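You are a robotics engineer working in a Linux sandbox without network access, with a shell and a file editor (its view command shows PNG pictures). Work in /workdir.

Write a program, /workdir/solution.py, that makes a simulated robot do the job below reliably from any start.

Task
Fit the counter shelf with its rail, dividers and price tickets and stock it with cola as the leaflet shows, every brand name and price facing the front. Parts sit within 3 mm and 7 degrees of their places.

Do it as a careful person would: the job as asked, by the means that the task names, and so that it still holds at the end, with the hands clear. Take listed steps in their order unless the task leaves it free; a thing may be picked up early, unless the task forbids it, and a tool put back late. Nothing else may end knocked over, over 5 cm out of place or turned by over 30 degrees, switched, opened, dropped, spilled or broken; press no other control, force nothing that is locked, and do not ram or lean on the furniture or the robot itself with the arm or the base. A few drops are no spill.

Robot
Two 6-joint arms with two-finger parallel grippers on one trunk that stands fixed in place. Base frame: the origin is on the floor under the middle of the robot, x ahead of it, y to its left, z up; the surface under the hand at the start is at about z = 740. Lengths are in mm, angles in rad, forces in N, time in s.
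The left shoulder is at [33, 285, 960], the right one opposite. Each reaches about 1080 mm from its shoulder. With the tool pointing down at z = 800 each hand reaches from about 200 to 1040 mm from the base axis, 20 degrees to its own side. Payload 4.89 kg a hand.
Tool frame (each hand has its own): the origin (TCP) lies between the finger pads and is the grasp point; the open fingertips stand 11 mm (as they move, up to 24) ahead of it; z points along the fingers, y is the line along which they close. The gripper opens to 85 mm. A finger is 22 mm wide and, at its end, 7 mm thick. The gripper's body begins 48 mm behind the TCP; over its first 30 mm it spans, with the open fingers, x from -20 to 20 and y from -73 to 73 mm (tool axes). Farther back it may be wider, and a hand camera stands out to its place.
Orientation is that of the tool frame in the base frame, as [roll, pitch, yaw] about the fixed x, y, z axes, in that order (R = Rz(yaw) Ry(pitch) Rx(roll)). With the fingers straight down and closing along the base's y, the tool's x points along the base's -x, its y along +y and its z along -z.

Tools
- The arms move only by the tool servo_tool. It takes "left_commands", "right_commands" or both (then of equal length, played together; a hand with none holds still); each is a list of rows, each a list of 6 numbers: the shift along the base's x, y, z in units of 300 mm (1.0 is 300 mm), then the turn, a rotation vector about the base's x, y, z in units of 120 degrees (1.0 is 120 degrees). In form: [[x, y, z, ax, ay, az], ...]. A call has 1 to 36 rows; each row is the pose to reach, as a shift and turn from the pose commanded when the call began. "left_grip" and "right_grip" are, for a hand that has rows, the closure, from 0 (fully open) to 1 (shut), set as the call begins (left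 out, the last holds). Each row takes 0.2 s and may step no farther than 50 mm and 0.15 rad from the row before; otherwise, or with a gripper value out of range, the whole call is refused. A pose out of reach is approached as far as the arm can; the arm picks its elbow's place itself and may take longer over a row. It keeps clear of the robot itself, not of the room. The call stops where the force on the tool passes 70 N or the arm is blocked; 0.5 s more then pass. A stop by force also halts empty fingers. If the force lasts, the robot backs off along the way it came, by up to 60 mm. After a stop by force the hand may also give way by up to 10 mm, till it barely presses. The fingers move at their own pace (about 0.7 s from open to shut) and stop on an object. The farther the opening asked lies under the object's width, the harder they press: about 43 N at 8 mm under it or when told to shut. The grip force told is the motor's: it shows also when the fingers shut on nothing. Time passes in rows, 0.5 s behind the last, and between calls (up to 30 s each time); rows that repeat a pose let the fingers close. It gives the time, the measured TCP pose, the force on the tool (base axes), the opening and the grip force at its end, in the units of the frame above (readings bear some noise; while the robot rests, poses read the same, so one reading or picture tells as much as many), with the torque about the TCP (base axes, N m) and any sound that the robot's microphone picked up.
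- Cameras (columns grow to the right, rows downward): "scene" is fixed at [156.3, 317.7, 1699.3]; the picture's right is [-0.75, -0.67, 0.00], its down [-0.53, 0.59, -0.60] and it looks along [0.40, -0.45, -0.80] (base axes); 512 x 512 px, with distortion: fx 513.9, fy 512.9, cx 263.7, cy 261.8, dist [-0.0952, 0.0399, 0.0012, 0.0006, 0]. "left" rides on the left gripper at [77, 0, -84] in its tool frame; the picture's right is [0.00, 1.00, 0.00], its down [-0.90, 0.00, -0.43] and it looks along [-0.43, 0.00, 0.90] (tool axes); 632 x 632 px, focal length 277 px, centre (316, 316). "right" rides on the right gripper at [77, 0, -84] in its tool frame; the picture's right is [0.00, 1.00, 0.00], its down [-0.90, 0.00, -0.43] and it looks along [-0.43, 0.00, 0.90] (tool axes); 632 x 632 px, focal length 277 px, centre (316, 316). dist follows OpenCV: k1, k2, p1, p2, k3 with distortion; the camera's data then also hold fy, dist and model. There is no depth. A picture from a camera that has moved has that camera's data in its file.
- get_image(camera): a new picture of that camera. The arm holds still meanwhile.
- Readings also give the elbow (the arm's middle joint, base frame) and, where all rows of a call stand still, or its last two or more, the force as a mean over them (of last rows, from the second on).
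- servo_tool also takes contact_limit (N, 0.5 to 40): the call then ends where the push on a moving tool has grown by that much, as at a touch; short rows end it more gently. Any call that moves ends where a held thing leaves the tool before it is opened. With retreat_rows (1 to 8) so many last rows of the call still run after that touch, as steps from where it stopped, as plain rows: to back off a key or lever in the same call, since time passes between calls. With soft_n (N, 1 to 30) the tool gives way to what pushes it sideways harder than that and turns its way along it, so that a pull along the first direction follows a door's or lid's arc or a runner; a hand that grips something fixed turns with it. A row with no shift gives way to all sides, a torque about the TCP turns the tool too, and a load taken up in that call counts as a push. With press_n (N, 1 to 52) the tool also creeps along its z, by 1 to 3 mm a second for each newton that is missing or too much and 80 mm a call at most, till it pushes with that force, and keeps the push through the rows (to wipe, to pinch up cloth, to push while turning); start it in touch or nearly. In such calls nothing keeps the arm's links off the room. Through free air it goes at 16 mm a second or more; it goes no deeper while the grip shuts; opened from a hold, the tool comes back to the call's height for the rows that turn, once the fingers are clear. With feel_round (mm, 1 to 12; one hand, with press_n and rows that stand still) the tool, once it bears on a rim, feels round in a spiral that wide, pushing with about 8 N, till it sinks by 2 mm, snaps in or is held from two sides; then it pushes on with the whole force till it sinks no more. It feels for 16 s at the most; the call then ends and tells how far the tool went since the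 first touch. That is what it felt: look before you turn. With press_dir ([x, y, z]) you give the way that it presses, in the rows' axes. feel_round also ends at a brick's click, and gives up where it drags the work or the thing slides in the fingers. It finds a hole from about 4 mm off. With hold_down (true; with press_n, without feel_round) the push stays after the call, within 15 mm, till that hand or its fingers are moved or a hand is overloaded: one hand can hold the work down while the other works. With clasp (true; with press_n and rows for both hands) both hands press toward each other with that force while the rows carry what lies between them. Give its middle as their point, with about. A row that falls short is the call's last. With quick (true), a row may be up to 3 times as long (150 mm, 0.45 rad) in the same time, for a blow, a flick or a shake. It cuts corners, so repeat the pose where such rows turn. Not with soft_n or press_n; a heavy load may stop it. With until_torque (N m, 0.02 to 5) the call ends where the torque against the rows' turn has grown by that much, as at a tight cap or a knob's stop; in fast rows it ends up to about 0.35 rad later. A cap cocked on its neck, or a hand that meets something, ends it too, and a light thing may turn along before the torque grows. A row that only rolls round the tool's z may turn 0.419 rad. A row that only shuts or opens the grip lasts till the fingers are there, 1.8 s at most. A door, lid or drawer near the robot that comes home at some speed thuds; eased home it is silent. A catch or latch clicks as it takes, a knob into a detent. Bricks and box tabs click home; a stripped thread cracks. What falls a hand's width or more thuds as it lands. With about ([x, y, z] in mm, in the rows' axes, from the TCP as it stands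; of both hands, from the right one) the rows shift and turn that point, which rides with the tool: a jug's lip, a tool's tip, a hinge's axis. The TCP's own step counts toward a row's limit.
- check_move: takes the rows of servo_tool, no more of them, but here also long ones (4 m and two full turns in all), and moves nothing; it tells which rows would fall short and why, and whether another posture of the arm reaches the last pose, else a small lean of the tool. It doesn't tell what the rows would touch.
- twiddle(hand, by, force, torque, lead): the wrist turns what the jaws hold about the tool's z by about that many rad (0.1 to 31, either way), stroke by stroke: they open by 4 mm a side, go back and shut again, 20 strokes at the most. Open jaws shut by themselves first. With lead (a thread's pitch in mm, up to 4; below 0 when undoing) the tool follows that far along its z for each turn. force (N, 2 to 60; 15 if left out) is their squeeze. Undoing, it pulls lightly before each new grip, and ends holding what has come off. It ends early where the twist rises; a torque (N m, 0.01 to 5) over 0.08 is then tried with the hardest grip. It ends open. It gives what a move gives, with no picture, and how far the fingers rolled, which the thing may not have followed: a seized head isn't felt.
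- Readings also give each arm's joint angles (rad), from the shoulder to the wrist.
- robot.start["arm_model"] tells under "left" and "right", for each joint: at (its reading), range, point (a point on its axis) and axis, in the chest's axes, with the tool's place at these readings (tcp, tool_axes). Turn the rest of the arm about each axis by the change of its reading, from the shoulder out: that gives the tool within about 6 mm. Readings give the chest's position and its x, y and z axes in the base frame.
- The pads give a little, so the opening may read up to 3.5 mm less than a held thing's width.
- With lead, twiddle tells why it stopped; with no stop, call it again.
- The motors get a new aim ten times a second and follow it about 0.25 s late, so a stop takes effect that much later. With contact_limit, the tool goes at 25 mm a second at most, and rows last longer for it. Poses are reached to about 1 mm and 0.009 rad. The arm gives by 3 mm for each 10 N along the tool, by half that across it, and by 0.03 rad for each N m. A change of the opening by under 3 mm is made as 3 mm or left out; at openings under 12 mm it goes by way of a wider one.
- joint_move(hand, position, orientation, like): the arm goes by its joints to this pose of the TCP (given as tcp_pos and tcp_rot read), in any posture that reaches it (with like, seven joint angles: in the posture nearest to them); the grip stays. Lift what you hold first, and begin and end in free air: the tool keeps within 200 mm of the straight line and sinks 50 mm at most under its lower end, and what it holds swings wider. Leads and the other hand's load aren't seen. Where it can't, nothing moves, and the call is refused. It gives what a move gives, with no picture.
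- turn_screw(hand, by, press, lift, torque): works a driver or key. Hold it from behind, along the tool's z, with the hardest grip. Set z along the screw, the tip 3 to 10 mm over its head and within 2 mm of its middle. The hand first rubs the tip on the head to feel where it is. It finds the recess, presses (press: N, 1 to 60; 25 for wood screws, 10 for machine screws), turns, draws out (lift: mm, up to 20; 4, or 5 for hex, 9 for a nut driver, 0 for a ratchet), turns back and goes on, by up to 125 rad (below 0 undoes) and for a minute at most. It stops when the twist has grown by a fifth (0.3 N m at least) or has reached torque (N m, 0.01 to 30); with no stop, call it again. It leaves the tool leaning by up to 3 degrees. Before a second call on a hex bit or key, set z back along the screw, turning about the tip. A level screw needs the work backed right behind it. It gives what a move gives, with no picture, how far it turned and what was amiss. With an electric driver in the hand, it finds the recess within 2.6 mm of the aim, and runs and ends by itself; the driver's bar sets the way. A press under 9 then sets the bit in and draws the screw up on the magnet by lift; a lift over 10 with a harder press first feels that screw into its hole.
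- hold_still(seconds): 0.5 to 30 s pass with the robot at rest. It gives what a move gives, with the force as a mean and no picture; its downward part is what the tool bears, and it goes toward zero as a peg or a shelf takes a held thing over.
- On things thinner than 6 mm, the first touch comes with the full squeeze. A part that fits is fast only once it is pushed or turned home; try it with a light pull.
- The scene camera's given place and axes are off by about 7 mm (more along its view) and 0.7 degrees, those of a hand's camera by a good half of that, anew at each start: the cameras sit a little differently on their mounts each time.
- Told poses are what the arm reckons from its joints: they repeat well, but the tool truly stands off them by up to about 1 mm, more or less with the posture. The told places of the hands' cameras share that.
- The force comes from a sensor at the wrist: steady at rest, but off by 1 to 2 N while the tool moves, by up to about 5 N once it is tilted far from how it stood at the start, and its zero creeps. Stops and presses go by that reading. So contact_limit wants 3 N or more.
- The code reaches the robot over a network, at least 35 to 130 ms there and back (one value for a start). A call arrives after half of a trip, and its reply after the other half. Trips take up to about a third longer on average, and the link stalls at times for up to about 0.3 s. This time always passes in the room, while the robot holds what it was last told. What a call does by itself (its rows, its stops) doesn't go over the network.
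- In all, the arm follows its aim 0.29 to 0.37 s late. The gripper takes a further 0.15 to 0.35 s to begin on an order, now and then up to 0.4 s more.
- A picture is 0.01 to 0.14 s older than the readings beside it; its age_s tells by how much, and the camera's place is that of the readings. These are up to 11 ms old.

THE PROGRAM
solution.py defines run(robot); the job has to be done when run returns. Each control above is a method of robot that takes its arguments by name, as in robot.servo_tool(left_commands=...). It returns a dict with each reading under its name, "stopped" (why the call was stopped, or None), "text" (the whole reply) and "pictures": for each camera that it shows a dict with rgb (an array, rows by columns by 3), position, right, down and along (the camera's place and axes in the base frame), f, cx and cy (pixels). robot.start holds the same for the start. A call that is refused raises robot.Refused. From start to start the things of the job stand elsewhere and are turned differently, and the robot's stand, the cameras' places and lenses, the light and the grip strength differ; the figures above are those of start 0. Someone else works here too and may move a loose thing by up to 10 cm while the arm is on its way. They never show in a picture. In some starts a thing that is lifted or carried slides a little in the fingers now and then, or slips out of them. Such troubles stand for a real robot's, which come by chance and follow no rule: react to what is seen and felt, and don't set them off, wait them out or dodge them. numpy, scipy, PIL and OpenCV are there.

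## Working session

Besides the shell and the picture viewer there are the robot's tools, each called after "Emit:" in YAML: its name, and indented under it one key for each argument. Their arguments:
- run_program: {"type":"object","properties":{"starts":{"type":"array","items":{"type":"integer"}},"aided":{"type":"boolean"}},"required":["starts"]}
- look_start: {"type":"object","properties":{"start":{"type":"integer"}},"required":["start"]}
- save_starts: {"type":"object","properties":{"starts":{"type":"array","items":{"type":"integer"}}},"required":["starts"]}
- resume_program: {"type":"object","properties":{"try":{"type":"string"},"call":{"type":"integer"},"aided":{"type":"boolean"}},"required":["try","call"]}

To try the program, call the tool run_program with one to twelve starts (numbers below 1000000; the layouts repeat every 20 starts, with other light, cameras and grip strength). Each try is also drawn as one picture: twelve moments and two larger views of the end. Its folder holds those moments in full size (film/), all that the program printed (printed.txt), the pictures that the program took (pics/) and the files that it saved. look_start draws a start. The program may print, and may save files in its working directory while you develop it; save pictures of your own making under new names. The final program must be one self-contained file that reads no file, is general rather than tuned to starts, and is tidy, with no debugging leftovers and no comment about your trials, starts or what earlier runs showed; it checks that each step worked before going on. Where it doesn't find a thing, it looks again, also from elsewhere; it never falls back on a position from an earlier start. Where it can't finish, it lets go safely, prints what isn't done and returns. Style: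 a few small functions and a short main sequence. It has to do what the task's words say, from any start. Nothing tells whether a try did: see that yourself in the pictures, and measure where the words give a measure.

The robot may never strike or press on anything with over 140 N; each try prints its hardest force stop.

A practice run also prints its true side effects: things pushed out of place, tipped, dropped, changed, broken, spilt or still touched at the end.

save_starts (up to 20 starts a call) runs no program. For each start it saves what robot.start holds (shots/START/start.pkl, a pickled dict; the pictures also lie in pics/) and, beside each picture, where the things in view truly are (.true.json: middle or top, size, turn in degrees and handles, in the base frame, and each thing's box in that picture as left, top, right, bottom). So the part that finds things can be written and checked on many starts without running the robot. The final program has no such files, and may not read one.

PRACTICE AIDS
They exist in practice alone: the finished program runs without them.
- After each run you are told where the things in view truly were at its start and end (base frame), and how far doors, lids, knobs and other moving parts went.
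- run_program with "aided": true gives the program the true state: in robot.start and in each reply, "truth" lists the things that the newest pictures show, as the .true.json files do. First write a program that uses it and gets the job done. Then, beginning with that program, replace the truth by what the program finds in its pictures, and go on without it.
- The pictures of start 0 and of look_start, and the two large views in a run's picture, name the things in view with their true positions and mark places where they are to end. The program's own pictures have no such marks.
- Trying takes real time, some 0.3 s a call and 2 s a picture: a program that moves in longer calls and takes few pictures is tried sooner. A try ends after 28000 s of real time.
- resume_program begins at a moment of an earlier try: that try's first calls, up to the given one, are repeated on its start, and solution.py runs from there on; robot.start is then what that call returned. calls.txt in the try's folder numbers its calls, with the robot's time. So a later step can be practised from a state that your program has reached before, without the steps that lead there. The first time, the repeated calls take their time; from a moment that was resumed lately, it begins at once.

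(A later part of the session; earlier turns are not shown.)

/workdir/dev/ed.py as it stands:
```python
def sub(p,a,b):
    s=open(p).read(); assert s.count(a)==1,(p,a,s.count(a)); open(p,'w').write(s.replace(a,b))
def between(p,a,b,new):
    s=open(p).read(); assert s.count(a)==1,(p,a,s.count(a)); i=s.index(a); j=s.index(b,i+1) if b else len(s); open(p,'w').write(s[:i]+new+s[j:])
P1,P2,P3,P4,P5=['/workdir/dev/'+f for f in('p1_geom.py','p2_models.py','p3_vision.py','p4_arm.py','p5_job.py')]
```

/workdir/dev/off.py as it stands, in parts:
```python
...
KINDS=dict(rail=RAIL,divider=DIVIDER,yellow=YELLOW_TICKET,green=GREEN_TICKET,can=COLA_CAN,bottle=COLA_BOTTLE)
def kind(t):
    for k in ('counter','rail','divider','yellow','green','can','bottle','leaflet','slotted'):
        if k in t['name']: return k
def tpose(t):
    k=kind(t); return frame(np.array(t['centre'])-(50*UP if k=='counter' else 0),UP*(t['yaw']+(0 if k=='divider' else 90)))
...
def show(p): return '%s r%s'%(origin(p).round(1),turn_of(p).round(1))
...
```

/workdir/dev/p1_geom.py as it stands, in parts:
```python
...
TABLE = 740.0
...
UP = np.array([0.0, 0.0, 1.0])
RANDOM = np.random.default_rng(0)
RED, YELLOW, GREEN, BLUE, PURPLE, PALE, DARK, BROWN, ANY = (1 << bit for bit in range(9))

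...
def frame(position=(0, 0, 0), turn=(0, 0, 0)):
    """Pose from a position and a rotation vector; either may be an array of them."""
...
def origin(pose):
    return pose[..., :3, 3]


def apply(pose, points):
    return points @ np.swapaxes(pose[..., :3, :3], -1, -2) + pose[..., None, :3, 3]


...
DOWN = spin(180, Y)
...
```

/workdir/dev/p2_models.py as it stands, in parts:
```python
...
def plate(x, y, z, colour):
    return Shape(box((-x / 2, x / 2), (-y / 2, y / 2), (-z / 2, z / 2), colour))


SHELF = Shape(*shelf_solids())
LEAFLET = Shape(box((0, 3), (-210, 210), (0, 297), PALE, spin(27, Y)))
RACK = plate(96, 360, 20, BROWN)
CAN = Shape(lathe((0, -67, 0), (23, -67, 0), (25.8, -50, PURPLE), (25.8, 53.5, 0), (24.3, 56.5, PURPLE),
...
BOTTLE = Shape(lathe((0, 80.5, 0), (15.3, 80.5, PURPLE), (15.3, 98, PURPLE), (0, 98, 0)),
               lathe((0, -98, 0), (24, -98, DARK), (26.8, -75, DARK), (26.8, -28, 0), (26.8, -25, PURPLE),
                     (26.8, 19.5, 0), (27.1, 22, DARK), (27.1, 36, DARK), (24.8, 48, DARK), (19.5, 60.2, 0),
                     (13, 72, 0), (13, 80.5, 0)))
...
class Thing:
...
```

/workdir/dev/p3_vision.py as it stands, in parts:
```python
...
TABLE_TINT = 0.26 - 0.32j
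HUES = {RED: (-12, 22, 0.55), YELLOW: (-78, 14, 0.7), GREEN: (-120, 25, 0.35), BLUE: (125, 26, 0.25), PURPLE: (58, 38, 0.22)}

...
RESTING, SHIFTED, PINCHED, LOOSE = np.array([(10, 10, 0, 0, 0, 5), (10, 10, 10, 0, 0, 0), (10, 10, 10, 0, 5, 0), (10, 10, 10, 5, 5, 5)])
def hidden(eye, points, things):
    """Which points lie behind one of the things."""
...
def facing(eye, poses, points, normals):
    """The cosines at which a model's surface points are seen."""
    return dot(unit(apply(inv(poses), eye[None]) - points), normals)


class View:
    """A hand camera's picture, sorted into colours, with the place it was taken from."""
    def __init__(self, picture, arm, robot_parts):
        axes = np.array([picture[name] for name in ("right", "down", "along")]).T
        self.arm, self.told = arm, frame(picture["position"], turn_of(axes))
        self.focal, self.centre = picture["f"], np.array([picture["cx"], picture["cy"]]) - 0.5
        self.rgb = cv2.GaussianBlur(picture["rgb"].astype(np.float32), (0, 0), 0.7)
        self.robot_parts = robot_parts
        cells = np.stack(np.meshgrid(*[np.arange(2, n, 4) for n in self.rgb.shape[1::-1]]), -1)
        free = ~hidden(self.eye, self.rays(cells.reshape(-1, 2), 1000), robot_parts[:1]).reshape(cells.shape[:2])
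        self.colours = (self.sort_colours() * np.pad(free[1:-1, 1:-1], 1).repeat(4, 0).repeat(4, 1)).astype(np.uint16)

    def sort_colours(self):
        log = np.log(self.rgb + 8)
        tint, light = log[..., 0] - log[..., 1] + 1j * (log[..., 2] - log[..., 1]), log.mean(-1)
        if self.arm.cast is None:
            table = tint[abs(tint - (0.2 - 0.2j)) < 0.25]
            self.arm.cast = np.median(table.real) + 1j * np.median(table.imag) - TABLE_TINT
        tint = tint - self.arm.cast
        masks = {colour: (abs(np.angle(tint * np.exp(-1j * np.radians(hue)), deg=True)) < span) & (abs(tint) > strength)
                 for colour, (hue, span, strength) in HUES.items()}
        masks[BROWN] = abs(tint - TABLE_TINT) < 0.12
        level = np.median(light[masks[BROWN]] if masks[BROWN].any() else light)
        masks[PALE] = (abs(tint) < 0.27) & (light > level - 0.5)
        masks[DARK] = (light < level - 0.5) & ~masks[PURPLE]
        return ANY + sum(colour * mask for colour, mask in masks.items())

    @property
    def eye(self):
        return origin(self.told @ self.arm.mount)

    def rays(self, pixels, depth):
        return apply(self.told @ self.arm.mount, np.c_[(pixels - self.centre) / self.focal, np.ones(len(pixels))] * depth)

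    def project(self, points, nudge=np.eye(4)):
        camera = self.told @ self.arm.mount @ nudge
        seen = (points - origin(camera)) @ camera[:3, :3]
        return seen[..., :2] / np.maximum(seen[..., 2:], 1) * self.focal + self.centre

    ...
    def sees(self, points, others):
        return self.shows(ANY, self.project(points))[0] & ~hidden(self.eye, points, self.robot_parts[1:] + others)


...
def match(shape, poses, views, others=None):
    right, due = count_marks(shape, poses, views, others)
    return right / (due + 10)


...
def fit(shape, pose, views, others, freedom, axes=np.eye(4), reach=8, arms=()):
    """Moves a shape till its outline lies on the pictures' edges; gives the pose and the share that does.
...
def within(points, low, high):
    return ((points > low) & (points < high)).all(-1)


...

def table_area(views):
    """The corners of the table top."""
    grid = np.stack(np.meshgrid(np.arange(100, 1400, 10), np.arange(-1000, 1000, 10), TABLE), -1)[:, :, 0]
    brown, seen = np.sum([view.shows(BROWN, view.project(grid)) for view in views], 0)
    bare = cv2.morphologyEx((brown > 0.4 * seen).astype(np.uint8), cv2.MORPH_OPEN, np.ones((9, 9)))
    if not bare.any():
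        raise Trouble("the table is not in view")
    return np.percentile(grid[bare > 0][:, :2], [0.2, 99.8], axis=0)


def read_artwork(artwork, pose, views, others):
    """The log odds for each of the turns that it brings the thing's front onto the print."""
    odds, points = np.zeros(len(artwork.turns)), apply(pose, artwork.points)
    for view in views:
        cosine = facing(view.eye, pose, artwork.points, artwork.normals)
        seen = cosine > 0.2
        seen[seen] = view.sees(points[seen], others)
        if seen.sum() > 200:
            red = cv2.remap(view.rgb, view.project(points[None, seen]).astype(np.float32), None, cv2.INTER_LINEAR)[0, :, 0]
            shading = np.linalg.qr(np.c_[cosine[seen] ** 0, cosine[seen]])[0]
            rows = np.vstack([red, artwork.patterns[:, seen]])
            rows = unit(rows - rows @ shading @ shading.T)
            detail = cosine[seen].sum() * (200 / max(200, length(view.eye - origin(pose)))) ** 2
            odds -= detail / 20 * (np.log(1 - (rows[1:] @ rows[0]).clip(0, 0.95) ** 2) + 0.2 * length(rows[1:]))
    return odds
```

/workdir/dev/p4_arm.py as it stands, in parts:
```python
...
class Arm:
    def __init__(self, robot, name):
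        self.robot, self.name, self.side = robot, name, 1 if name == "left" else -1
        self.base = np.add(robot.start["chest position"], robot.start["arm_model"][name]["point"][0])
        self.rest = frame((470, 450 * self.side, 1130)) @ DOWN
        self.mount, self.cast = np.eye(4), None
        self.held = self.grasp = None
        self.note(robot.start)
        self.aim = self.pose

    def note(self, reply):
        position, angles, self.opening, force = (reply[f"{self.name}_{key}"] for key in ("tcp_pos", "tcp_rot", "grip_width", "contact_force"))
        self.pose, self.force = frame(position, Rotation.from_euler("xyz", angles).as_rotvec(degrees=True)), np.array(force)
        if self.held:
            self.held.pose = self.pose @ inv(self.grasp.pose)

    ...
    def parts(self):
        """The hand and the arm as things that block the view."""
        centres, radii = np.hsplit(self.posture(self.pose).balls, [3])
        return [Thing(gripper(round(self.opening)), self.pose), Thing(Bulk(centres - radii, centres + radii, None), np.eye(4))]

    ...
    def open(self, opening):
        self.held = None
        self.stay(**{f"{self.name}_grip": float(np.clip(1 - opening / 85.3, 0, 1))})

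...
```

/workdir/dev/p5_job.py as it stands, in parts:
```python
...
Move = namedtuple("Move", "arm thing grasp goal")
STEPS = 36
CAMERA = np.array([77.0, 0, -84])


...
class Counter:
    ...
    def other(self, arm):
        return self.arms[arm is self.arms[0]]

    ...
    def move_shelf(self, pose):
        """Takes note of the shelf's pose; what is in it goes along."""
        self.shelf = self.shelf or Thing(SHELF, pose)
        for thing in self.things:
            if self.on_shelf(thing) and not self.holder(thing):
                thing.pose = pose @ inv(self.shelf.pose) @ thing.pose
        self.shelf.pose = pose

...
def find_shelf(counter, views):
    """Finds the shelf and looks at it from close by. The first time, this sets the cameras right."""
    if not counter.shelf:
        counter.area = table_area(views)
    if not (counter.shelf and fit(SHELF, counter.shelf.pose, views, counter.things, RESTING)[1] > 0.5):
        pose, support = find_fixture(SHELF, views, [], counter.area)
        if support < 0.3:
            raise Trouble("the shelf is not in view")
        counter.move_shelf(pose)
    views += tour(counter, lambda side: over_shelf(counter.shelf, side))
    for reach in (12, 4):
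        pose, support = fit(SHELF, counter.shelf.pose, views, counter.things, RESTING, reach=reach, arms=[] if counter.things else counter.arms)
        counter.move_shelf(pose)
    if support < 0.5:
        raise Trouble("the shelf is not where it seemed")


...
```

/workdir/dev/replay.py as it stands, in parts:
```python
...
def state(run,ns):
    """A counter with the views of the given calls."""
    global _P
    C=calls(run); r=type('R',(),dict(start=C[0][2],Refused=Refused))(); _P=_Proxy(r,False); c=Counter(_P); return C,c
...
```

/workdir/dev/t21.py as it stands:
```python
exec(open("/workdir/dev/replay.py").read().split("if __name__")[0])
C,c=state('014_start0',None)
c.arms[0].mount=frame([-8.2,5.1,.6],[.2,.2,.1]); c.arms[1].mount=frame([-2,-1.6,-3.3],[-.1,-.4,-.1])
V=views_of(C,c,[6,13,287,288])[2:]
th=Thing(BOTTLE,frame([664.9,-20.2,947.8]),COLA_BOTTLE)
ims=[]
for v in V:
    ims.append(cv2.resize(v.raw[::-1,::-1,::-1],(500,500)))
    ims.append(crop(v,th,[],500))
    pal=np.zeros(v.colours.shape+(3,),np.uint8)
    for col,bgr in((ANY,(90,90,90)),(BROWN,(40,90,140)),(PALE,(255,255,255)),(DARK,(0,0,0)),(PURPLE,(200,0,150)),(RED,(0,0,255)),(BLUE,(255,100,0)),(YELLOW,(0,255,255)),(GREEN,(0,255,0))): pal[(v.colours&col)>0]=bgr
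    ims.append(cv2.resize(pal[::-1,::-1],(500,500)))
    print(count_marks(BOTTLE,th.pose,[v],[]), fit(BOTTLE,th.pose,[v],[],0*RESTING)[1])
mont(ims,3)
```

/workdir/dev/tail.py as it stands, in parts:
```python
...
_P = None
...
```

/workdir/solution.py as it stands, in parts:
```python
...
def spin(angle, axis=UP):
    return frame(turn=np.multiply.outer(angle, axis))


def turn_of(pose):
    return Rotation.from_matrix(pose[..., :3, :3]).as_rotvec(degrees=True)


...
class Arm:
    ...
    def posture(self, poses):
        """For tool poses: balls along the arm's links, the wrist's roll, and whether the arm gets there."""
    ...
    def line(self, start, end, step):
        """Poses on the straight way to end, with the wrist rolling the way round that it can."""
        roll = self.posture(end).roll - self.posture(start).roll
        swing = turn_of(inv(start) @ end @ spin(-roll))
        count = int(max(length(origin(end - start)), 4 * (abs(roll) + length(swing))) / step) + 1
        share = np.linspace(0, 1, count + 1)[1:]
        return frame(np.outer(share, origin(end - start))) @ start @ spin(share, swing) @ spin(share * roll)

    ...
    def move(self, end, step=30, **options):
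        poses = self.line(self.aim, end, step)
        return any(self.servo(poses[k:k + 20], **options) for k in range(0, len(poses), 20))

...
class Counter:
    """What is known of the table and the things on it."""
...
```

```bash
cd /workdir && python - <<'E'
import sys; sys.path.insert(0,'dev')
from ed import *
sub(P1,"RED, YELLOW, GREEN, BLUE, PURPLE, PALE, DARK, BROWN, ANY = (1 << bit for bit in range(9))","RED, YELLOW, GREEN, BLUE, PURPLE, PALE, DARK, ANY = (1 << bit for bit in range(8))")
sub(P2,"RACK = plate(96, 360, 20, BROWN)","RACK = plate(96, 360, 20, ANY)")
between(P3,"        cells = np.stack(np.meshgrid(*[np.arange(2, n, 4)","    @property\n    def eye",'''        cells = np.stack(np.meshgrid(*[np.arange(2, n, 4) for n in self.rgb.shape[1::-1]]), -1)
        free = ~hidden(self.eye, self.rays(cells.reshape(-1, 2), 1000), robot_parts[:1]).reshape(cells.shape[:2])
        free = np.pad(free[1:-1, 1:-1], 1).repeat(4, 0).repeat(4, 1)
        self.colours = (self.sort_colours(free) * free).astype(np.uint8)

    def sort_colours(self, free):
        """A bit for each colour that a pixel has. A camera's first picture of the table top sets its balance."""
        log = np.log(self.rgb + 8)
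        tint, light = log[..., 0] - log[..., 1] + 1j * (log[..., 2] - log[..., 1]), log.mean(-1)
        if self.arm.balance is None:
            rays = self.rays(np.argwhere(free)[:, ::-1], 1) - self.eye
            free = free.copy()
            free[free] = within((self.eye + rays * (TABLE - self.eye[2]) / rays[:, 2:])[:, :2], (480, -500), (1000, 500))
            table = free & (abs(tint - (0.21 - 0.21j)) < 0.18)
            self.arm.balance = np.median(tint[table].real) + 1j * np.median(tint[table].imag), np.median(light[table])
        tint, light = tint - self.arm.balance[0] + TABLE_TINT, light - self.arm.balance[1]
        masks = {colour: (abs(np.angle(tint * np.exp(-1j * np.radians(hue)), deg=True)) < span) & (abs(tint) > strength)
                 for colour, (hue, span, strength) in HUES.items()}
        masks[PALE] = (abs(tint) < 0.27) & (light > -0.5)
        masks[DARK] = (light < -0.5) & ~masks[PURPLE]
        return ANY + sum(colour * mask for colour, mask in masks.items())

''')
between(P3,"def table_area(views):","def read_artwork","")
sub(P4,"self.mount, self.cast = np.eye(4), None","self.mount, self.balance = np.eye(4), None")
sub(P5,'''    if not counter.shelf:
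        counter.area = table_area(views)
''','')
sub(P5,'''        self.shelf = self.shelf or Thing(SHELF, pose)
''','''        if not self.shelf:
            self.shelf, self.area = Thing(SHELF, pose), origin(pose)[:2] + WORK_SPACE
''')
sub(P5,"STEPS = 36\n","STEPS = 36\nWORK_SPACE = np.array([(-270, -700), (490, 700)])  # round the shelf: where things are looked for and the arms stay\n")
E
cat > dev/ev.py <<'E'
exec(open("/workdir/dev/replay.py").read().split("if __name__")[0])
RUNS=['012_start1','013_start4','014_start0','014_start3','014_start5','014_start7']
def mounts(run,c):
    l=[l for l in open(f'/workdir/runs/{run}/log.txt') if 'SURVEYED' in l][0]
    for a,m in zip(c.arms,re.findall(r"'\[(.*?)\] r\[(.*?)\]'",l)): a.mount=frame(*[list(map(float,x.split())) for x in m])
def scenes(run,step=1,most=200):
    """(view, things from the truth)"""
    C,c=state(run,None); mounts(run,c); k=0
    for i,(name,kw,rep) in enumerate(C):
        if name!='get_image':
            for a in c.arms: a.note(rep); a.aim=a.pose
            continue
        a=c.arms[kw['camera']=='right']; k+=1
        if a.balance is not None and k%step: continue
        if k>most: return
        _P.n=i; v=View(rep['pictures'][a.name],a,a.parts()[:1]+c.other(a).parts()); W=[]
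        for t in rep.get('truth',[]):
            kk=kind(t)
            if kk=='counter': W.append(Thing(SHELF,tpose(t))); W[-1].name=kk
            elif kk in KINDS and t['tilt']<2: W.append(Thing(KINDS[kk].shape,tpose(t),KINDS[kk])); W[-1].name=kk
            elif kk=='slotted': W.append(Thing(RACK,frame([*t['centre'][:2],750],UP*(t['yaw']+90)))); W[-1].name=kk
        yield v,W
E
cat > dev/t23.py <<'E'
exec(open("/workdir/dev/ev.py").read())
from collections import defaultdict
D=defaultdict(list)
for run in RUNS:
    for v,W in scenes(run,3):
        log=np.log(v.rgb+8); tint=log[...,0]-log[...,1]+1j*(log[...,2]-log[...,1])-v.arm.balance[0]+TABLE_TINT; light=log.mean(-1)-v.arm.balance[1]
        for t in W:
            if t.name=='slotted': continue
            m=t.shape.marks; p=apply(t.pose,m.point); ok=v.sees(p,[o for o in W if o is not t])&(facing(v.eye,t.pose,m.point,m.normal)>.25)
            px=v.project(p[ok]).round().astype(int)
            for col in set(m.colour[ok]):
                q=px[m.colour[ok]==col]; D[t.name,int(col),run,v.arm.name].append(np.c_[tint[q[:,1],q[:,0]],light[q[:,1],q[:,0]],(v.colours[q[:,1],q[:,0]]&col)>0])
D={k:np.concatenate(x) for k,x in D.items()}; pickle.dump(D,open('/tmp/tints.pkl','wb'))
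for key in sorted({k[:2] for k in D}):
    ds=[D[k] for k in D if k[:2]==key]; A=np.concatenate(ds)
    print(key,'hit',[int(100*d[:,2].real.mean()) for d in ds],'hue',np.percentile(np.angle(A[:,0],deg=True),[10,30,50,70,90]).round(),'str',np.percentile(abs(A[:,0]),[10,30,50,90]).round(2),'light',np.percentile(A[:,1].real,[10,50,90]).round(2))
E
time python dev/t23.py
```

```text
('bottle', 16) hit [88, 68, 87, 85, 83, 74, 86, 76, 84, 81, 92, 91] hue [16. 62. 71. 72. 75.] str [0.19 0.57 0.83 1.05] light [-0.52 -0.07  0.25]
('bottle', 64) hit [81, 78, 80, 86, 83, 85, 82, 81, 75, 79, 85, 78] hue [-60. -53. -48. -21.  59.] str [0.06 0.18 0.35 0.49] light [-1.43 -0.96 -0.38]
('can', 16) hit [75, 81, 81, 77, 80, 75, 77, 80, 81, 82, 87] hue [ 6. 48. 58. 63. 73.] str [0.18 0.42 0.63 1.1 ] light [-0.86 -0.48  0.1 ]
('can', 32) hit [100, 99, 99, 99, 99, 99, 97, 99, 99, 99, 99] hue [-112.  -60.   69.  132.  153.] str [0.01 0.02 0.02 0.06] light [0.17 0.48 0.69]
('counter', 32) hit [98, 88, 96, 98, 95, 98, 97, 95, 96, 95, 99, 96] hue [-40.   3.  64.  88. 102.] str [0.02 0.03 0.04 0.1 ] light [-0.09  0.45  0.77]
('divider', 8) hit [75, 79, 72, 77, 76, 75, 78, 79, 71, 77, 78, 77] hue [ 96. 116. 124. 128. 133.] str [0.17 0.31 0.4  0.57] light [-0.45 -0.02  0.31]
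('green', 4) hit [90, 87, 90, 90, 90, 87, 83, 85, 89, 88, 87, 89] hue [-125. -123. -121. -114.  -94.] str [0.44 0.6  0.71 0.87] light [-0.41  0.19  0.51]
('rail', 1) hit [94, 92, 82, 81, 82, 79, 79, 81, 72, 76, 79, 80] hue [-10.  -5.  -3.  -0.   5.] str [0.34 0.72 0.9  1.16] light [-0.43 -0.1   0.3 ]
('yellow', 2) hit [45, 85, 79, 83, 86, 71, 77, 66, 69, 79, 83, 76] hue [-82. -81. -79. -77. -70.] str [0.53 0.78 0.94 1.33] light [-0.45  0.22  0.54]
real	0m20.634s
user	0m20.302s
sys	0m1.018s
```

```bash
cd /workdir && sed -i 's/RED: (-12, 22, 0.55)/RED: (-6, 22, 0.5)/' dev/p3_vision.py && sed -i 's/(BROWN,(40,90,140)),//' dev/t21.py && cat >> dev/t21.py <<'E'
for f in (SHIFTED,PINCHED): 
    p,s=fit(BOTTLE,th.pose,V,[],f,c.arms[0].pose); print(show(p),s,match(BOTTLE,p,V,[]))
E
python dev/t21.py
```

```text
(np.int64(70), np.int64(88)) 0.41590214067278286
(np.int64(44), np.int64(46)) 0.0779816513761468
[665.8 -21.7 946.7] r[-0. -0.  0.] 0.4444444444444444 0.8223684210526315
[664.3 -21.8 946.4] r[-0.   1.4  0. ] 0.4660377358490566 0.7727272727272727
```

View /workdir/pics/a.png

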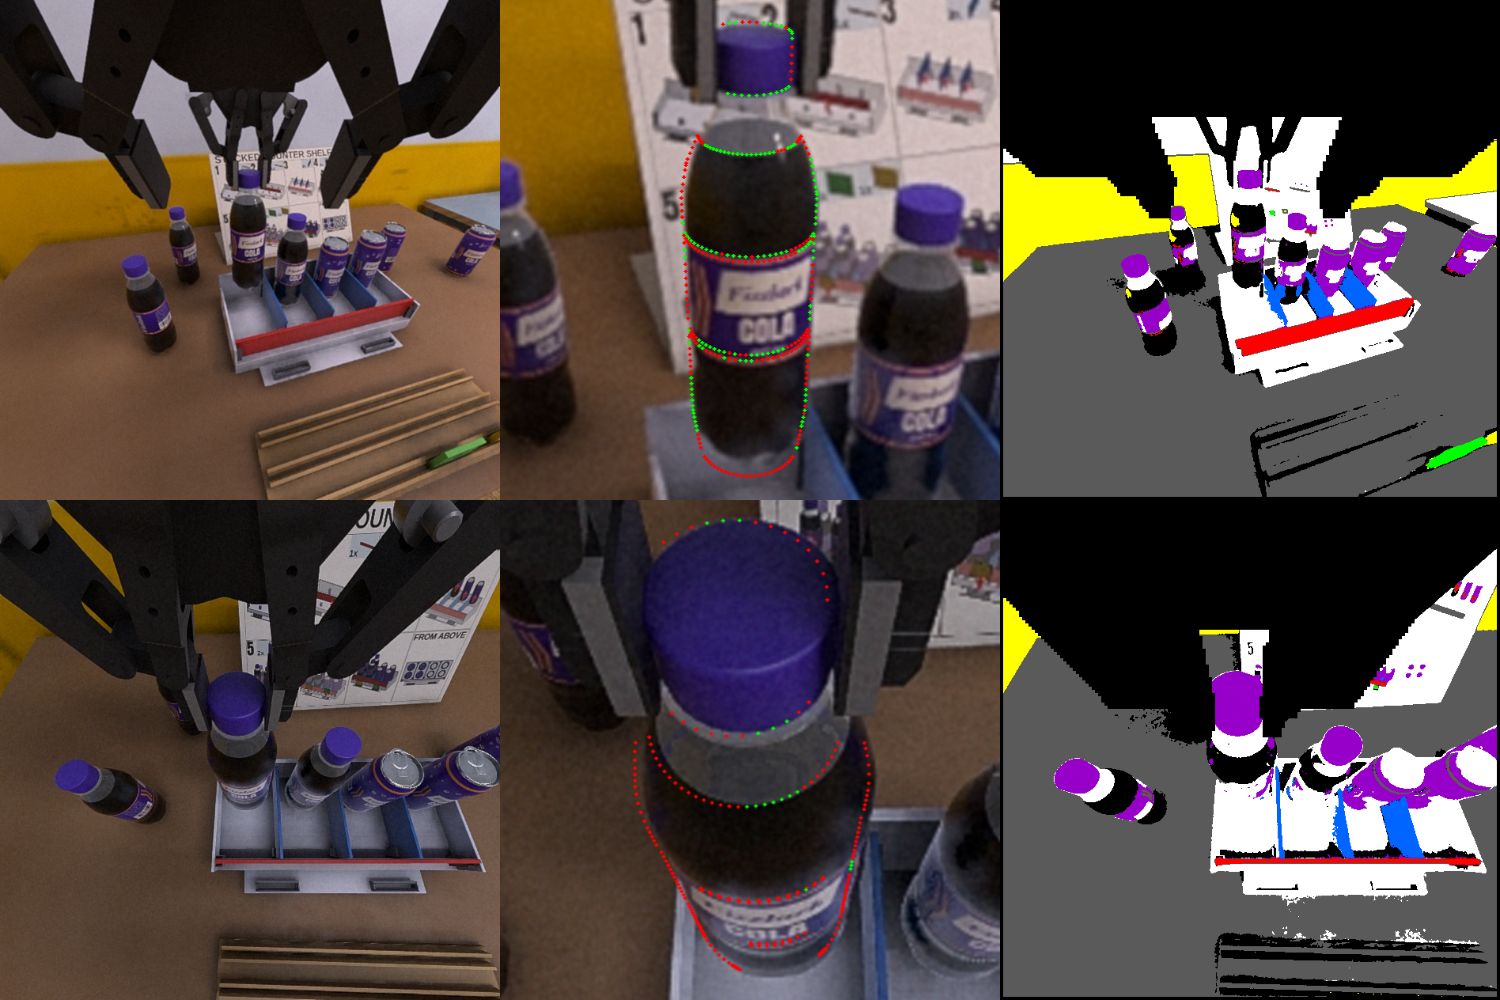

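```bash
cd /workdir && for s in 3 7; do echo == $s; grep -n -E "TROUBLE|stopped|PLAN can|taken|EXAMINE|measure can|PLAN div" runs/014_start$s/log.txt | cut -c1-200 | tail -32; done
```

```text
== 3
52:[175 354s 471s]   taken [ 842.6 -251.   807. ] r[  0.   0. -32.] 0.70 52.7 ERR [-0.4 -0.   0. ] yaw 0.0 tilt 0.0/0
53:[181 364s 483s]   measure can True [715.8 -91.1 917. ] r[-0.1 -0.1 -0.1] [0.54, 0.55] lead 28 2 ERR [-0.2  0.9 -0. ] yaw -0.1 tilt 0.1/0
57:[190 381s 502s]   measure can True [727.9 -92.6 837. ] r[0. 0. 1.] [0.62, 0.63, 0.61, 0.6] lead 9 2 ERR [-0.1  0.4 -0. ] yaw 1.0 tilt 0.0/0
59:[190 381s 502s] PLAN can [ 729.8 -290.3  807. ] r[  0.    0.  -20.1] ('right', 'tilts 0 0', 53.0, '[ 727.6 -178.2  837. ] r[0. 0. 0.]')
60:[198 395s 514s]   taken [ 729.3 -290.   807. ] r[  0.    0.  -20.1] 0.61 52.4 ERR [ 0.3 -0.   0. ] yaw -1.1 tilt 0.0/0
61:[203 403s 525s]   measure can True [ 714.8 -177.8  916.9] r[-0.4 -0.  -0.3] [0.55, 0.54] lead 29 2 ERR [-0.2  0.2 -0.1] yaw -1.3 tilt 0.4/0
65:[213 422s 545s]   measure can True [ 728.  -178.2  837. ] r[0. 0. 1.] [0.64, 0.63, 0.62, 0.63] lead 13 2 ERR [ 0.   0.8 -0. ] yaw 0.0 tilt 0.0/0
68:[222 449s 572s]   taken [874.  141.9 838. ] r[  -0.    -0.  -133.9] 0.39 30.1 ERR [ 0.  -0.1  0. ] yaw 1.1 tilt 0.0/0
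76:[247 503s 635s]   taken [831.6 241.1 838. ] r[ 0.   0.  49.2] 0.54 31.3 ERR [0.6 0.1 0. ] yaw -1.8 tilt 0.0/0
83:[266 537s 673s] PLAN can [ 523.1 -401.2  807. ] r[  -0.    -0.  -134.9] ('right', 'tilts 0 0', 53.0, '[667.2 -92.5 837. ] r[0. 0. 0.]')
84:[275 558s 688s]   taken [ 523.3 -402.5  807. ] r[  -0.    -0.  -134.9] 0.61 52.7 ERR [-0.7 -0.5  0. ] yaw -0.9 tilt 0.0/0
85:[276 559s 690s]   stopped: stopped in row 4 (right hand): the held thing left the tool; the commanded pose is now the measured one
86:[276 559s 690s] TROUBLE the can slipped out support 0.61
92:[325 647s 770s]   measure can True [ 728.  -178.7  837. ] r[0. 0. 0.] [0.56, 0.56, 0.55, 0.56] lead 52 14 ERR [-0.   0.3 -0. ] yaw -1.0 tilt 0.0/0
93:[325 647s 771s]   measure can True [ 776.9 -475.7  807. ] r[  -0.    -0.  -109.3] [0.64, 0.65, 0.64, 0.64] lead 45 14 ERR [-0.1  0.3  0. ] yaw -1.3 tilt 0.0/0
94:[325 647s 773s]   measure can True [727.9 -93.2 837. ] r[ 0.  0. -1.] [0.58, 0.6, 0.58, 0.6] lead 64 14 ERR [-0.1 -0.2 -0. ] yaw -1.0 tilt 0.0/0
95:[325 647s 774s]   measure can False [ 523.  -402.2  916.3] r[  -0.2    0.4 -135.3] [0.01, 0.07, 0.01, 0.06]  14 ERR [  0.   -0.2 109.3] yaw -3.3 tilt 0.3/0
102:[325 647s 786s]   measure can True [ 523.  -401.4  807. ] r[  -0.    -0.  -133.7] [0.57, 0.57, 0.58, 0.57] lead 37 14 ERR [0.  0.6 0. ] yaw -1.7 tilt 0.0/0
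104:[325 647s 786s] PLAN can [ 523.  -401.4  807. ] r[  -0.    -0.  -133.7] ('right', 'tilts 0 0', 53.0, '[667.5 -92.5 837. ] r[0. 0. 0.]')
105:[333 686s 811s]   taken [ 523.5 -402.7  807. ] r[  -0.    -0.  -133.7] 0.62 52.7 ERR [-0.5  0.3  0. ] yaw -1.7 tilt 0.0/1
106:[338 696s 824s]   measure can True [655.1 -92.1 917.1] r[-0.5  0.   2.4] [0.53, 0.52] lead 25 2 ERR [0.1 0.9 0.1] yaw 1.4 tilt 0.5/1
110:[349 716s 844s]   measure can True [667.2 -93.1 837. ] r[0. 0. 0.] [0.62, 0.64, 0.6, 0.6] lead 10 2 ERR [ 0.2  0.9 -0. ] yaw 1.0 tilt 0.0/0
112:[349 716s 845s] PLAN can [ 776.9 -475.7  807. ] r[  -0.    -0.  -109.3] ('right', 'tilts 0 0', 53.0, '[ 667.5 -178.4  837. ] r[0. 0. 0.]')
113:[357 731s 855s]   taken [ 777.5 -476.3  807. ] r[  -0.    -0.  -109.3] 0.64 52.4 ERR [-0.5 -0.3  0. ] yaw -1.3 tilt 0.0/0
114:[358 733s 857s]   stopped: stopped in row 4 (right hand): the held thing left the tool; the commanded pose is now the measured one
115:[358 733s 857s] TROUBLE the can slipped out support 0.64
121:[403 813s 931s]   measure can True [ 728.  -178.7  837. ] r[ 0.  0. -0.] [0.56, 0.56, 0.56, 0.56] lead 43 14 ERR [ 0.   0.3 -0. ] yaw -1.0 tilt 0.0/0
122:[403 813s 932s]   measure can True [ 771.5 -470.   827. ] r[ -0.    0.  -78.7] [0.01, 0.18, 0.01, 0.2] lead 3 14 ERR [-5.5  6.  20. ] yaw 27.3 tilt 0.0/0
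123:[403 813s 934s]   measure can True [728.  -93.1 837. ] r[ 0.  0. -0.] [0.6, 0.6, 0.58, 0.6] lead 7 14 ERR [-0.  -0.1 -0. ] yaw -0.0 tilt 0.0/0
130:[403 813s 939s]   measure can True [667.2 -93.5 837. ] r[ 0.  0. -2.] [0.57, 0.57, 0.56, 0.56] lead 62 14 ERR [ 0.2  0.5 -0. ] yaw -1.0 tilt 0.0/0
132:[403 813s 940s] PLAN can [ 771.5 -470.   827. ] r[ -0.    0.  -78.7] ('right', 'tilts 0 0', 53.0, '[ 667.5 -178.6  837. ] r[ 0.  0. -0.]')
133:[407 836s 956s] TROUBLE the can has moved support 0.23
== 7
28:[81 186s 253s]   taken [384.9  43.  778. ] r[  0.    0.  -85.2] 0.86 4.1 ERR [-0.1 -1.   0. ] yaw -0.2 tilt 0.0/0
29:[82 189s 261s]   stopped: stopped in row 4 (left hand): the held thing left the tool; the commanded pose is now the measured one
30:[82 189s 261s] TROUBLE the divider slipped out support 0.86
36:[130 275s 346s]   measure can True [ 558.1 -333.4  807. ] r[  0.    0.  170.9] [0.7, 0.7, 0.7, 0.69] lead 55 14 ERR [ 0.1 -0.4  0. ] yaw -1.1 tilt 0.0/0
37:[130 275s 347s]   measure can True [ 576.4 -540.1  807. ] r[  -0.    -0.  -174.5] [0.62, 0.62, 0.62, 0.62] lead 15 14 ERR [-0.6 -1.1  0. ] yaw -1.5 tilt 0.0/0
38:[130 275s 349s]   measure can True [ 474.7 -429.4  807. ] r[  -0.    -0.  -159.1] [0.57, 0.59, 0.56, 0.59] lead 20 14 ERR [-0.3 -0.4  0. ] yaw -1.1 tilt 0.0/0
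39:[130 275s 350s]   measure can True [ 421.9 -314.5  807. ] r[  -0.    -0.  -134.3] [0.52, 0.52, 0.52, 0.53] lead 90 14 ERR [-0.1 -0.5  0. ] yaw -2.3 tilt 0.0/0
48:[130 275s 363s] PLAN divider [384.4  43.4 778. ] r[ 0.   0.  94.7] ('left', 'tilts 0 0', 4.0, '[597.4  35.8 800. ] r[  0.   0. 180.]')
49:[137 313s 388s]   taken [384.7  42.7 778. ] r[ 0.   0.  94.8] 0.86 4.1 ERR [-0.3 -0.3  0. ] yaw -0.2 tilt 0.0/0
56:[161 350s 444s] PLAN divider [ 399.7 -139.6  778. ] r[ 0.   0.  94.8] ('right', 'tilts 0 0', 4.0, '[597.7 -50.4 800. ] r[ 0.   0.  -0.1]')
57:[170 374s 463s]   taken [ 399.6 -139.8  778. ] r[ 0.   0.  94.6] 0.86 4.1 ERR [-0.4  0.2  0. ] yaw -0.4 tilt 0.0/0
64:[193 411s 519s] PLAN divider [348.2  48.8 778. ] r[  0.    0.  -85.3] ('right', 'tilts 0 0', 4.0, '[ 597.2 -136.1  800. ] r[  0.   0. 180.]')
65:[201 429s 534s]   taken [348.2  48.5 778. ] r[  0.    0.  -85.4] 0.86 4.1 ERR [ 0.2 -0.5  0. ] yaw -0.4 tilt 0.0/0
72:[224 467s 584s] PLAN can [ 558.1 -333.4  807. ] r[  0.    0.  170.9] ('right', 'tilts 0 0', 53.0, '[627.2 -93.  837. ] r[ 0.   0.  -0.1]')
73:[233 486s 599s]   taken [ 558.2 -333.1  807. ] r[  0.    0.  170.9] 0.71 52.8 ERR [ 0.2 -0.1  0. ] yaw -1.1 tilt 0.0/0
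74:[239 500s 615s]   measure can True [614.8 -93.  917.1] r[-0.1 -0.2  0.8] [0.56, 0.55] lead 26 2 ERR [-0.2  0.   0.1] yaw 0.8 tilt 0.2/0
78:[248 517s 632s]   measure can True [627.3 -93.1 837. ] r[ 0.  0. -0.] [0.61, 0.61, 0.57, 0.56] lead 12 2 ERR [ 0.3 -0.1 -0. ] yaw -0.0 tilt 0.0/0
80:[248 517s 633s] PLAN can [ 421.9 -314.5  807. ] r[  -0.    -0.  -134.3] ('right', 'tilts 0 0', 53.0, '[ 627.4 -178.8  837. ] r[ 0.  0. -0.]')
81:[256 531s 644s]   taken [ 422.2 -314.3  807. ] r[  -0.    -0.  -134.3] 0.64 52.4 ERR [ 0.2 -0.3  0. ] yaw -2.3 tilt 0.0/0
82:[258 535s 648s]   stopped: stopped in row 7 (right hand): the held thing left the tool; the commanded pose is now the measured one
83:[258 535s 648s] TROUBLE the can slipped out support 0.64
89:[303 614s 723s]   measure can True [627.3 -93.3 837. ] r[ 0.   0.  -1.1] [0.6, 0.6, 0.6, 0.6] lead 70 14 ERR [ 0.3 -0.3 -0. ] yaw -1.1 tilt 0.0/0
90:[303 614s 724s]   measure can True [ 576.4 -539.9  807. ] r[  -0.    -0.  -174.5] [0.64, 0.64, 0.64, 0.65] lead 14 14 ERR [-0.6 -0.9  0. ] yaw -1.5 tilt 0.0/0
91:[303 614s 725s]   measure can True [ 474.6 -429.3  807. ] r[  -0.    -0.  -159.1] [0.6, 0.6, 0.61, 0.6] lead 29 14 ERR [-0.4 -0.3  0. ] yaw -1.1 tilt 0.0/0
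92:[303 614s 726s]   measure can False [ 492.1 -264.7  916.8] r[ -0.4   0.2 -85.8] [0.01, 0.02, 0.0, 0.0]  14 ERR [ 97.1  76.3 149.8] yaw 56.2 tilt 0.4/90
99:[303 614s 744s]   measure can True [ 399.6 -336.2  765.8] r[100.9  -0.2 -79.6] [0.35, 0.34, 0.26, 0.34] lead 1 14 ERR [ 4.6  4.8 -1.2] yaw 89.8 tilt 90.0/90
101:[303 614s 744s] EXAMINE can
102:[317 672s 784s]   measure can True [ 394.5 -340.3  765.8] r[ 99.8  -3.1 -76.2] [0.48, 0.49, 0.46, 0.46] lead 21 3 ERR [-0.5  0.7 -1.2] yaw 90.5 tilt 90.0/90
103:[317 672s 784s] PLAN can [ 394.5 -340.3  765.8] r[ 99.8  -3.1 -76.2] None
104:[317 672s 787s] PLAN can [ 394.5 -340.3  765.8] r[ 99.8  -3.1 -76.2] ('right', 'tilts 34 59', 53.0, '[ 598.2 -359.7  807. ] r[ 0.  0. 60.]')
105:[325 691s 802s] TROUBLE the right arm did not get there (out of reach) support 0.59
144:    raise Blocked(f"the {self.name} arm did not get there ({reply['stopped'] or 'out of reach'})")
```

```bash
cd /workdir && cat > dev/t24.py <<'E'
exec(open("/workdir/dev/replay.py").read().split("if __name__")[0])
run=sys.argv[1]; C,c=state(run,None)
for i in range(int(sys.argv[2]),min(len(C),int(sys.argv[3])+1)):
    name,kw,rep=C[i]
    if name=='get_image': print(i,name,kw); continue
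    for a in c.arms:
        if a.name+'_commands' in kw:
            r=np.array(kw[a.name+'_commands'][-1]); a.note(rep)
            print(i,a.name,len(kw[a.name+'_commands']),(r[:3]*300).round(1),(r[3:]*120).round(1),{k:round(v,2) for k,v in kw.items() if 'comm' not in k},'->',show(a.pose@inv(DOWN)),a.opening,a.force,np.round(rep[a.name+'_joint angles'],2) if len(sys.argv)>4 else '',(rep['stopped'] or '')[:60])
if len(sys.argv)>4: print(rep['text'][:900])
E
python dev/t24.py 014_start7 317 325 v
```

```text
317 get_image {'camera': 'right'}
318 right 3 [0. 0. 0.] [ 0. -0.  0.] {'right_grip': 0.17} -> [ 399.8 -514.9  905.5] r[ 23.5 -23.4  87.9] 71.3 [-0.3  1.3 -0.4] [-0.9  -0.07  0.    2.26  1.76  1.26 -2.54] 
319 right 4 [  0.    0.  114.8] [ 0. -0.  0.] {} -> [ 399.5 -515.1 1020.2] r[ 23.3 -23.4  87.9] 71.3 [-0.1  1.6 -1.7] [-0.91 -0.21  0.    2.05  1.42  1.26 -2.54] 
320 right 20 [-29.2  68.5   0. ] [  10.3   69.  -122.8] {} -> [ 370.5 -446.3 1019.6] r[ 32.6   6.6 -52. ] 71.3 [-0.5 -0.1 -0.2] [-0.94 -0.47  0.    2.24  1.4   1.14 -0.09] 
321 right 13 [-19.   44.5   0. ] [ 17.3  44.2 -78.7] {} -> [ 351.4 -401.9 1019.7] r[  29.4   34.8 -140.7] 71.3 [-0.7  0.5 -0.4] [-0.97 -0.66  0.    2.34  1.33  1.07  1.5 ] 
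322 right 7 [   0.     0.  -188.3] [ 0.  0. -0.] {} -> [ 351.5 -401.8  831.6] r[  29.4   34.9 -140.5] 71.3 [-0.4  1.2  0. ] [-0.96 -0.28  0.    2.74  2.1   1.07  1.5 ] 
323 get_image {'camera': 'right'}
324 right 1 [  6.1  12.  -20.6] [ 0.  -0.   0.1] {} -> [ 357.5 -389.6  811.4] r[  29.4   34.7 -140.6] 71.3 [-0.5  1.   0.3] [-0.91 -0.17  0.    2.77  2.28  1.05  1.56] 
325 right 18 [ 10.1  23.4 -37.1] [-0.  0. -0.] {'contact_limit': 6} -> [ 358.3 -389.   809.5] r[  29.4   34.7 -140.6] 71.3 [-0.5  1.7 -0.1] [-0.91 -0.16  0.    2.78  2.3   1.05  1.56] 
clock: 691.2
left_tcp_pos: [470.4, 450.7, 1130.1]
left_tcp_rot: [-3.14, 0.005, 3.138]
left_contact_force: [0.1, 0.3, -0.2]
left_torque: [-0.06, 0.0, 0.0]
left_grip_width: 84.8
left_grasp_force: 0.0
left_joint angles: [-0.408, -0.248, 0.0, 1.82, 1.576, 1.567, -0.412]
left_elbow: [-33.1, 372.0, 1371.8]
right_tcp_pos: [358.3, -389.0, 809.5]
right_tcp_rot: [-2.786, -0.494, 0.499]
right_contact_force: [-0.5, 1.7, -0.1]
right_torque: [-0.2, -0.11, -0.04]
right_grip_width: 71.3
right_grasp_force: 0.1
right_joint angles: [-0.906, -0.155, 0.0, 2.775, 2.302, 1.052, 1.562]
right_elbow: [24.8, -364.0, 1379.9]
right hand out of reach, approached as far as the arm can: row 3 (row 3: the arm would meet the robot's body; short by 5.0 mm and 0.0 rad)
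right joints allow a turn about the tool's z of: [1.396, -4.538]
chest position: [0.1, -0.1, 959.7]
chest axes: [[1.0, 0.0, 0.0], [0.0, 1.0, 0.0], [0.0, 0.0
```

```bash
cd /workdir && cat dev/p[1-5]_*.py > /tmp/base.py && cat > /tmp/x.py <<'E'

import pickle
def run(robot):
    c=Counter(robot)
    for a in c.arms: a.move(a.rest)
    R=np.random.default_rng(1); out=[]
    for k in range(400):
        arm=c.arms[k%2]
        while True:
            pose=frame((R.uniform(250,600),R.uniform(-650,650),R.uniform(770,1150)))@spin(R.uniform(0,360))@spin(R.uniform(0,62),Y)@DOWN@spin(R.uniform(0,360))
            if arm.posture(pose).reached and pose[1,3]*arm.side>-150: break
        poses=arm.line(arm.aim,pose,60)
        rows=np.c_[origin(poses-arm.aim)/300,turn_of(poses@inv(arm.aim))/120]
        try: r=robot.check_move(**{arm.name+'_commands':rows.tolist()})
        except robot.Refused as e: print('refused',e); continue
        if k<2: print({k:(v if k!='pictures' else 0) for k,v in r.items()})
        out.append((arm.name,poses,r['text']))
    pickle.dump(out,open('chk.pkl','wb'))
E
cat /tmp/base.py /tmp/x.py > solution.py
```

```text
(no output)
```

Emit:
run_program:
  starts: [7]
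  aided: true

```text
start 7: the program ran to its end; ended at 32 s after 402 calls; force stops 0; side effects: none; picture: runs/015_start7/film.png
truly, at the start (base frame, mm): front rail middle [428.0, -45.0, 770.0], turned -85.0 degrees; shelf divider middle [385.0, 44.0, 778.0], turned -85.0 degrees; shelf divider middle [400.0, -140.0, 778.0], turned -85.0 degrees; shelf divider middle [348.0, 49.0, 778.0], turned -85.0 degrees; yellow price ticket middle [368.0, -191.0, 773.0], turned -85.0 degrees; green price ticket middle [360.0, -96.0, 773.0], turned -85.0 degrees; small cola bottle middle [592.0, 184.0, 838.0], turned -164.0 degrees; small cola bottle middle [710.0, 292.0, 838.0], turned 73.0 degrees; small cola bottle middle [416.0, 186.0, 838.0], turned 164.0 degrees; small cola bottle middle [407.0, 286.0, 838.0], turned -106.0 degrees; slim cola can middle [558.0, -333.0, 807.0], turned 82.0 degrees; slim cola can middle [577.0, -539.0, 807.0], turned 97.0 degrees; slim cola can middle [475.0, -429.0, 807.0], turned 112.0 degrees; slim cola can middle [422.0, -314.0, 807.0], turned 138.0 degrees; counter shelf middle [577.0, -50.0, 790.0], turned -90.0 degrees; leaflet middle [912.0, -61.0, 873.0], turned -94.0 degrees
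truly, at the end (base frame, mm): front rail middle [428.0, -45.0, 770.0], turned -85.0 degrees; shelf divider middle [385.0, 44.0, 778.0], turned -85.0 degrees; shelf divider middle [400.0, -140.0, 778.0], turned -85.0 degrees; shelf divider middle [348.0, 49.0, 778.0], turned -85.0 degrees; yellow price ticket middle [368.0, -191.0, 773.0], turned -85.0 degrees; green price ticket middle [360.0, -96.0, 773.0], turned -85.0 degrees; small cola bottle middle [592.0, 184.0, 838.0], turned -164.0 degrees; small cola bottle middle [710.0, 292.0, 838.0], turned 73.0 degrees; small cola bottle middle [416.0, 186.0, 838.0], turned 164.0 degrees; small cola bottle middle [407.0, 286.0, 838.0], turned -106.0 degrees; slim cola can middle [558.0, -333.0, 807.0], turned 82.0 degrees; slim cola can middle [577.0, -539.0, 807.0], turned 97.0 degrees; slim cola can middle [475.0, -429.0, 807.0], turned 112.0 degrees; slim cola can middle [422.0, -314.0, 807.0], turned 138.0 degrees
aw': 97.0, 'tilt': 0, 'foot_top_z': [740.0, 874.0]}, {'name': 'slim cola can', 'centre': [475.0, -429.0, 807.0], 'size': [53.0, 53.0, 134.0], 'yaw': 112.0, 'tilt': 0, 'foot_top_z': [740.0, 874.0]}, {'name': 'slim cola can', 'centre': [422.0, -314.0, 807.0], 'size': [53.0, 53.0, 134.0], 'yaw': 138.0, 'tilt': 0, 'foot_top_z': [740.0, 874.0]}], 'pictures': 0}
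{'stopped': None, 'text': 'every row is in reach', 'every row is in reach': '', 'truth': [{'name': 'front rail', 'centre': [428.0, -45.0, 770.0], 'size': [342.0, 5.0, 45.0], 'yaw': -85.0, 'tilt': 0, 'foot_top_z': [748.0, 793.0]}, {'name': 'shelf divider', 'centre': [385.0, 44.0, 778.0], 'size': [123.0, 4.0, 60.0], 'yaw': -85.0, 'tilt': 0, 'foot_top_z': [748.0, 808.0]}, {'name': 'shelf divider', 'centre': [400.0, -140.0, 778.0], 'size': [123.0, 4.0, 60.0], 'yaw': -85.0, 'tilt': 0, 'foot_top_z': [748.0, 808.0]}, {'name': 'shelf divider', 'centre': [348.0, 49.0, 778.0], 'size': [123.0, 4.0, 60.0], 'yaw': -85.0, 'tilt': 0, 'foot_top_z': [748.0, 808.0]}, {'name': 'yellow price ticket', 'centre': [368.0, -191.0, 773.0], 'size': [56.0, 5.0, 50.0], 'yaw': -85.0, 'tilt': 0, 'foot_top_z': [748.0, 798.0]}, {'name': 'green price ticket', 'centre': [360.0, -96.0, 773.0], 'size': [56.0, 5.0, 50.0], 'yaw': -85.0, 'tilt': 0, 'foot_top_z': [748.0, 798.0]}, {'name': 'small cola bottle', 'centre': [592.0, 184.0, 838.0], 'size': [55.0, 55.0, 196.0], 'yaw': -164.0, 'tilt': 0, 'foot_top_z': [740.0, 936.0]}, {'name': 'small cola bottle', 'centre': [710.0, 292.0, 838.0], 'size': [55.0, 55.0, 196.0], 'yaw': 73.0, 'tilt': 0, 'foot_top_z': [740.0, 936.0]}, {'name': 'small cola bottle', 'centre': [416.0, 186.0, 838.0], 'size': [55.0, 55.0, 196.0], 'yaw': 164.0, 'tilt': 0, 'foot_top_z': [740.0, 936.0]}, {'name': 'small cola bottle', 'centre': [407.0, 286.0, 838.0], 'size': [55.0, 55.0, 196.0], 'yaw': -106.0, 'tilt': 0, 'foot_top_z': [740.0, 936.0]}, {'name': 'slim cola can', 'centre': [558.0, -333.0, 807.0], 'size': [53.0, 53.0, 134.0], 'yaw': 82.0, 'tilt': 0, 'foot_top_z': [740.0, 874.0]}, {'name': 'slim cola can', 'centre': [577.0, -539.0, 807.0], 'size': [53.0, 53.0, 134.0], 'yaw': 97.0, 'tilt':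 0, 'foot_top_z': [740.0, 874.0]}, {'name': 'slim cola can', 'centre': [475.0, -429.0, 807.0], 'size': [53.0, 53.0, 134.0], 'yaw': 112.0, 'tilt': 0, 'foot_top_z': [740.0, 874.0]}, {'name': 'slim cola can', 'centre': [422.0, -314.0, 807.0], 'size': [53.0, 53.0, 134.0], 'yaw': 138.0, 'tilt': 0, 'foot_top_z': [740.0, 874.0]}], 'pictures': 0}
```

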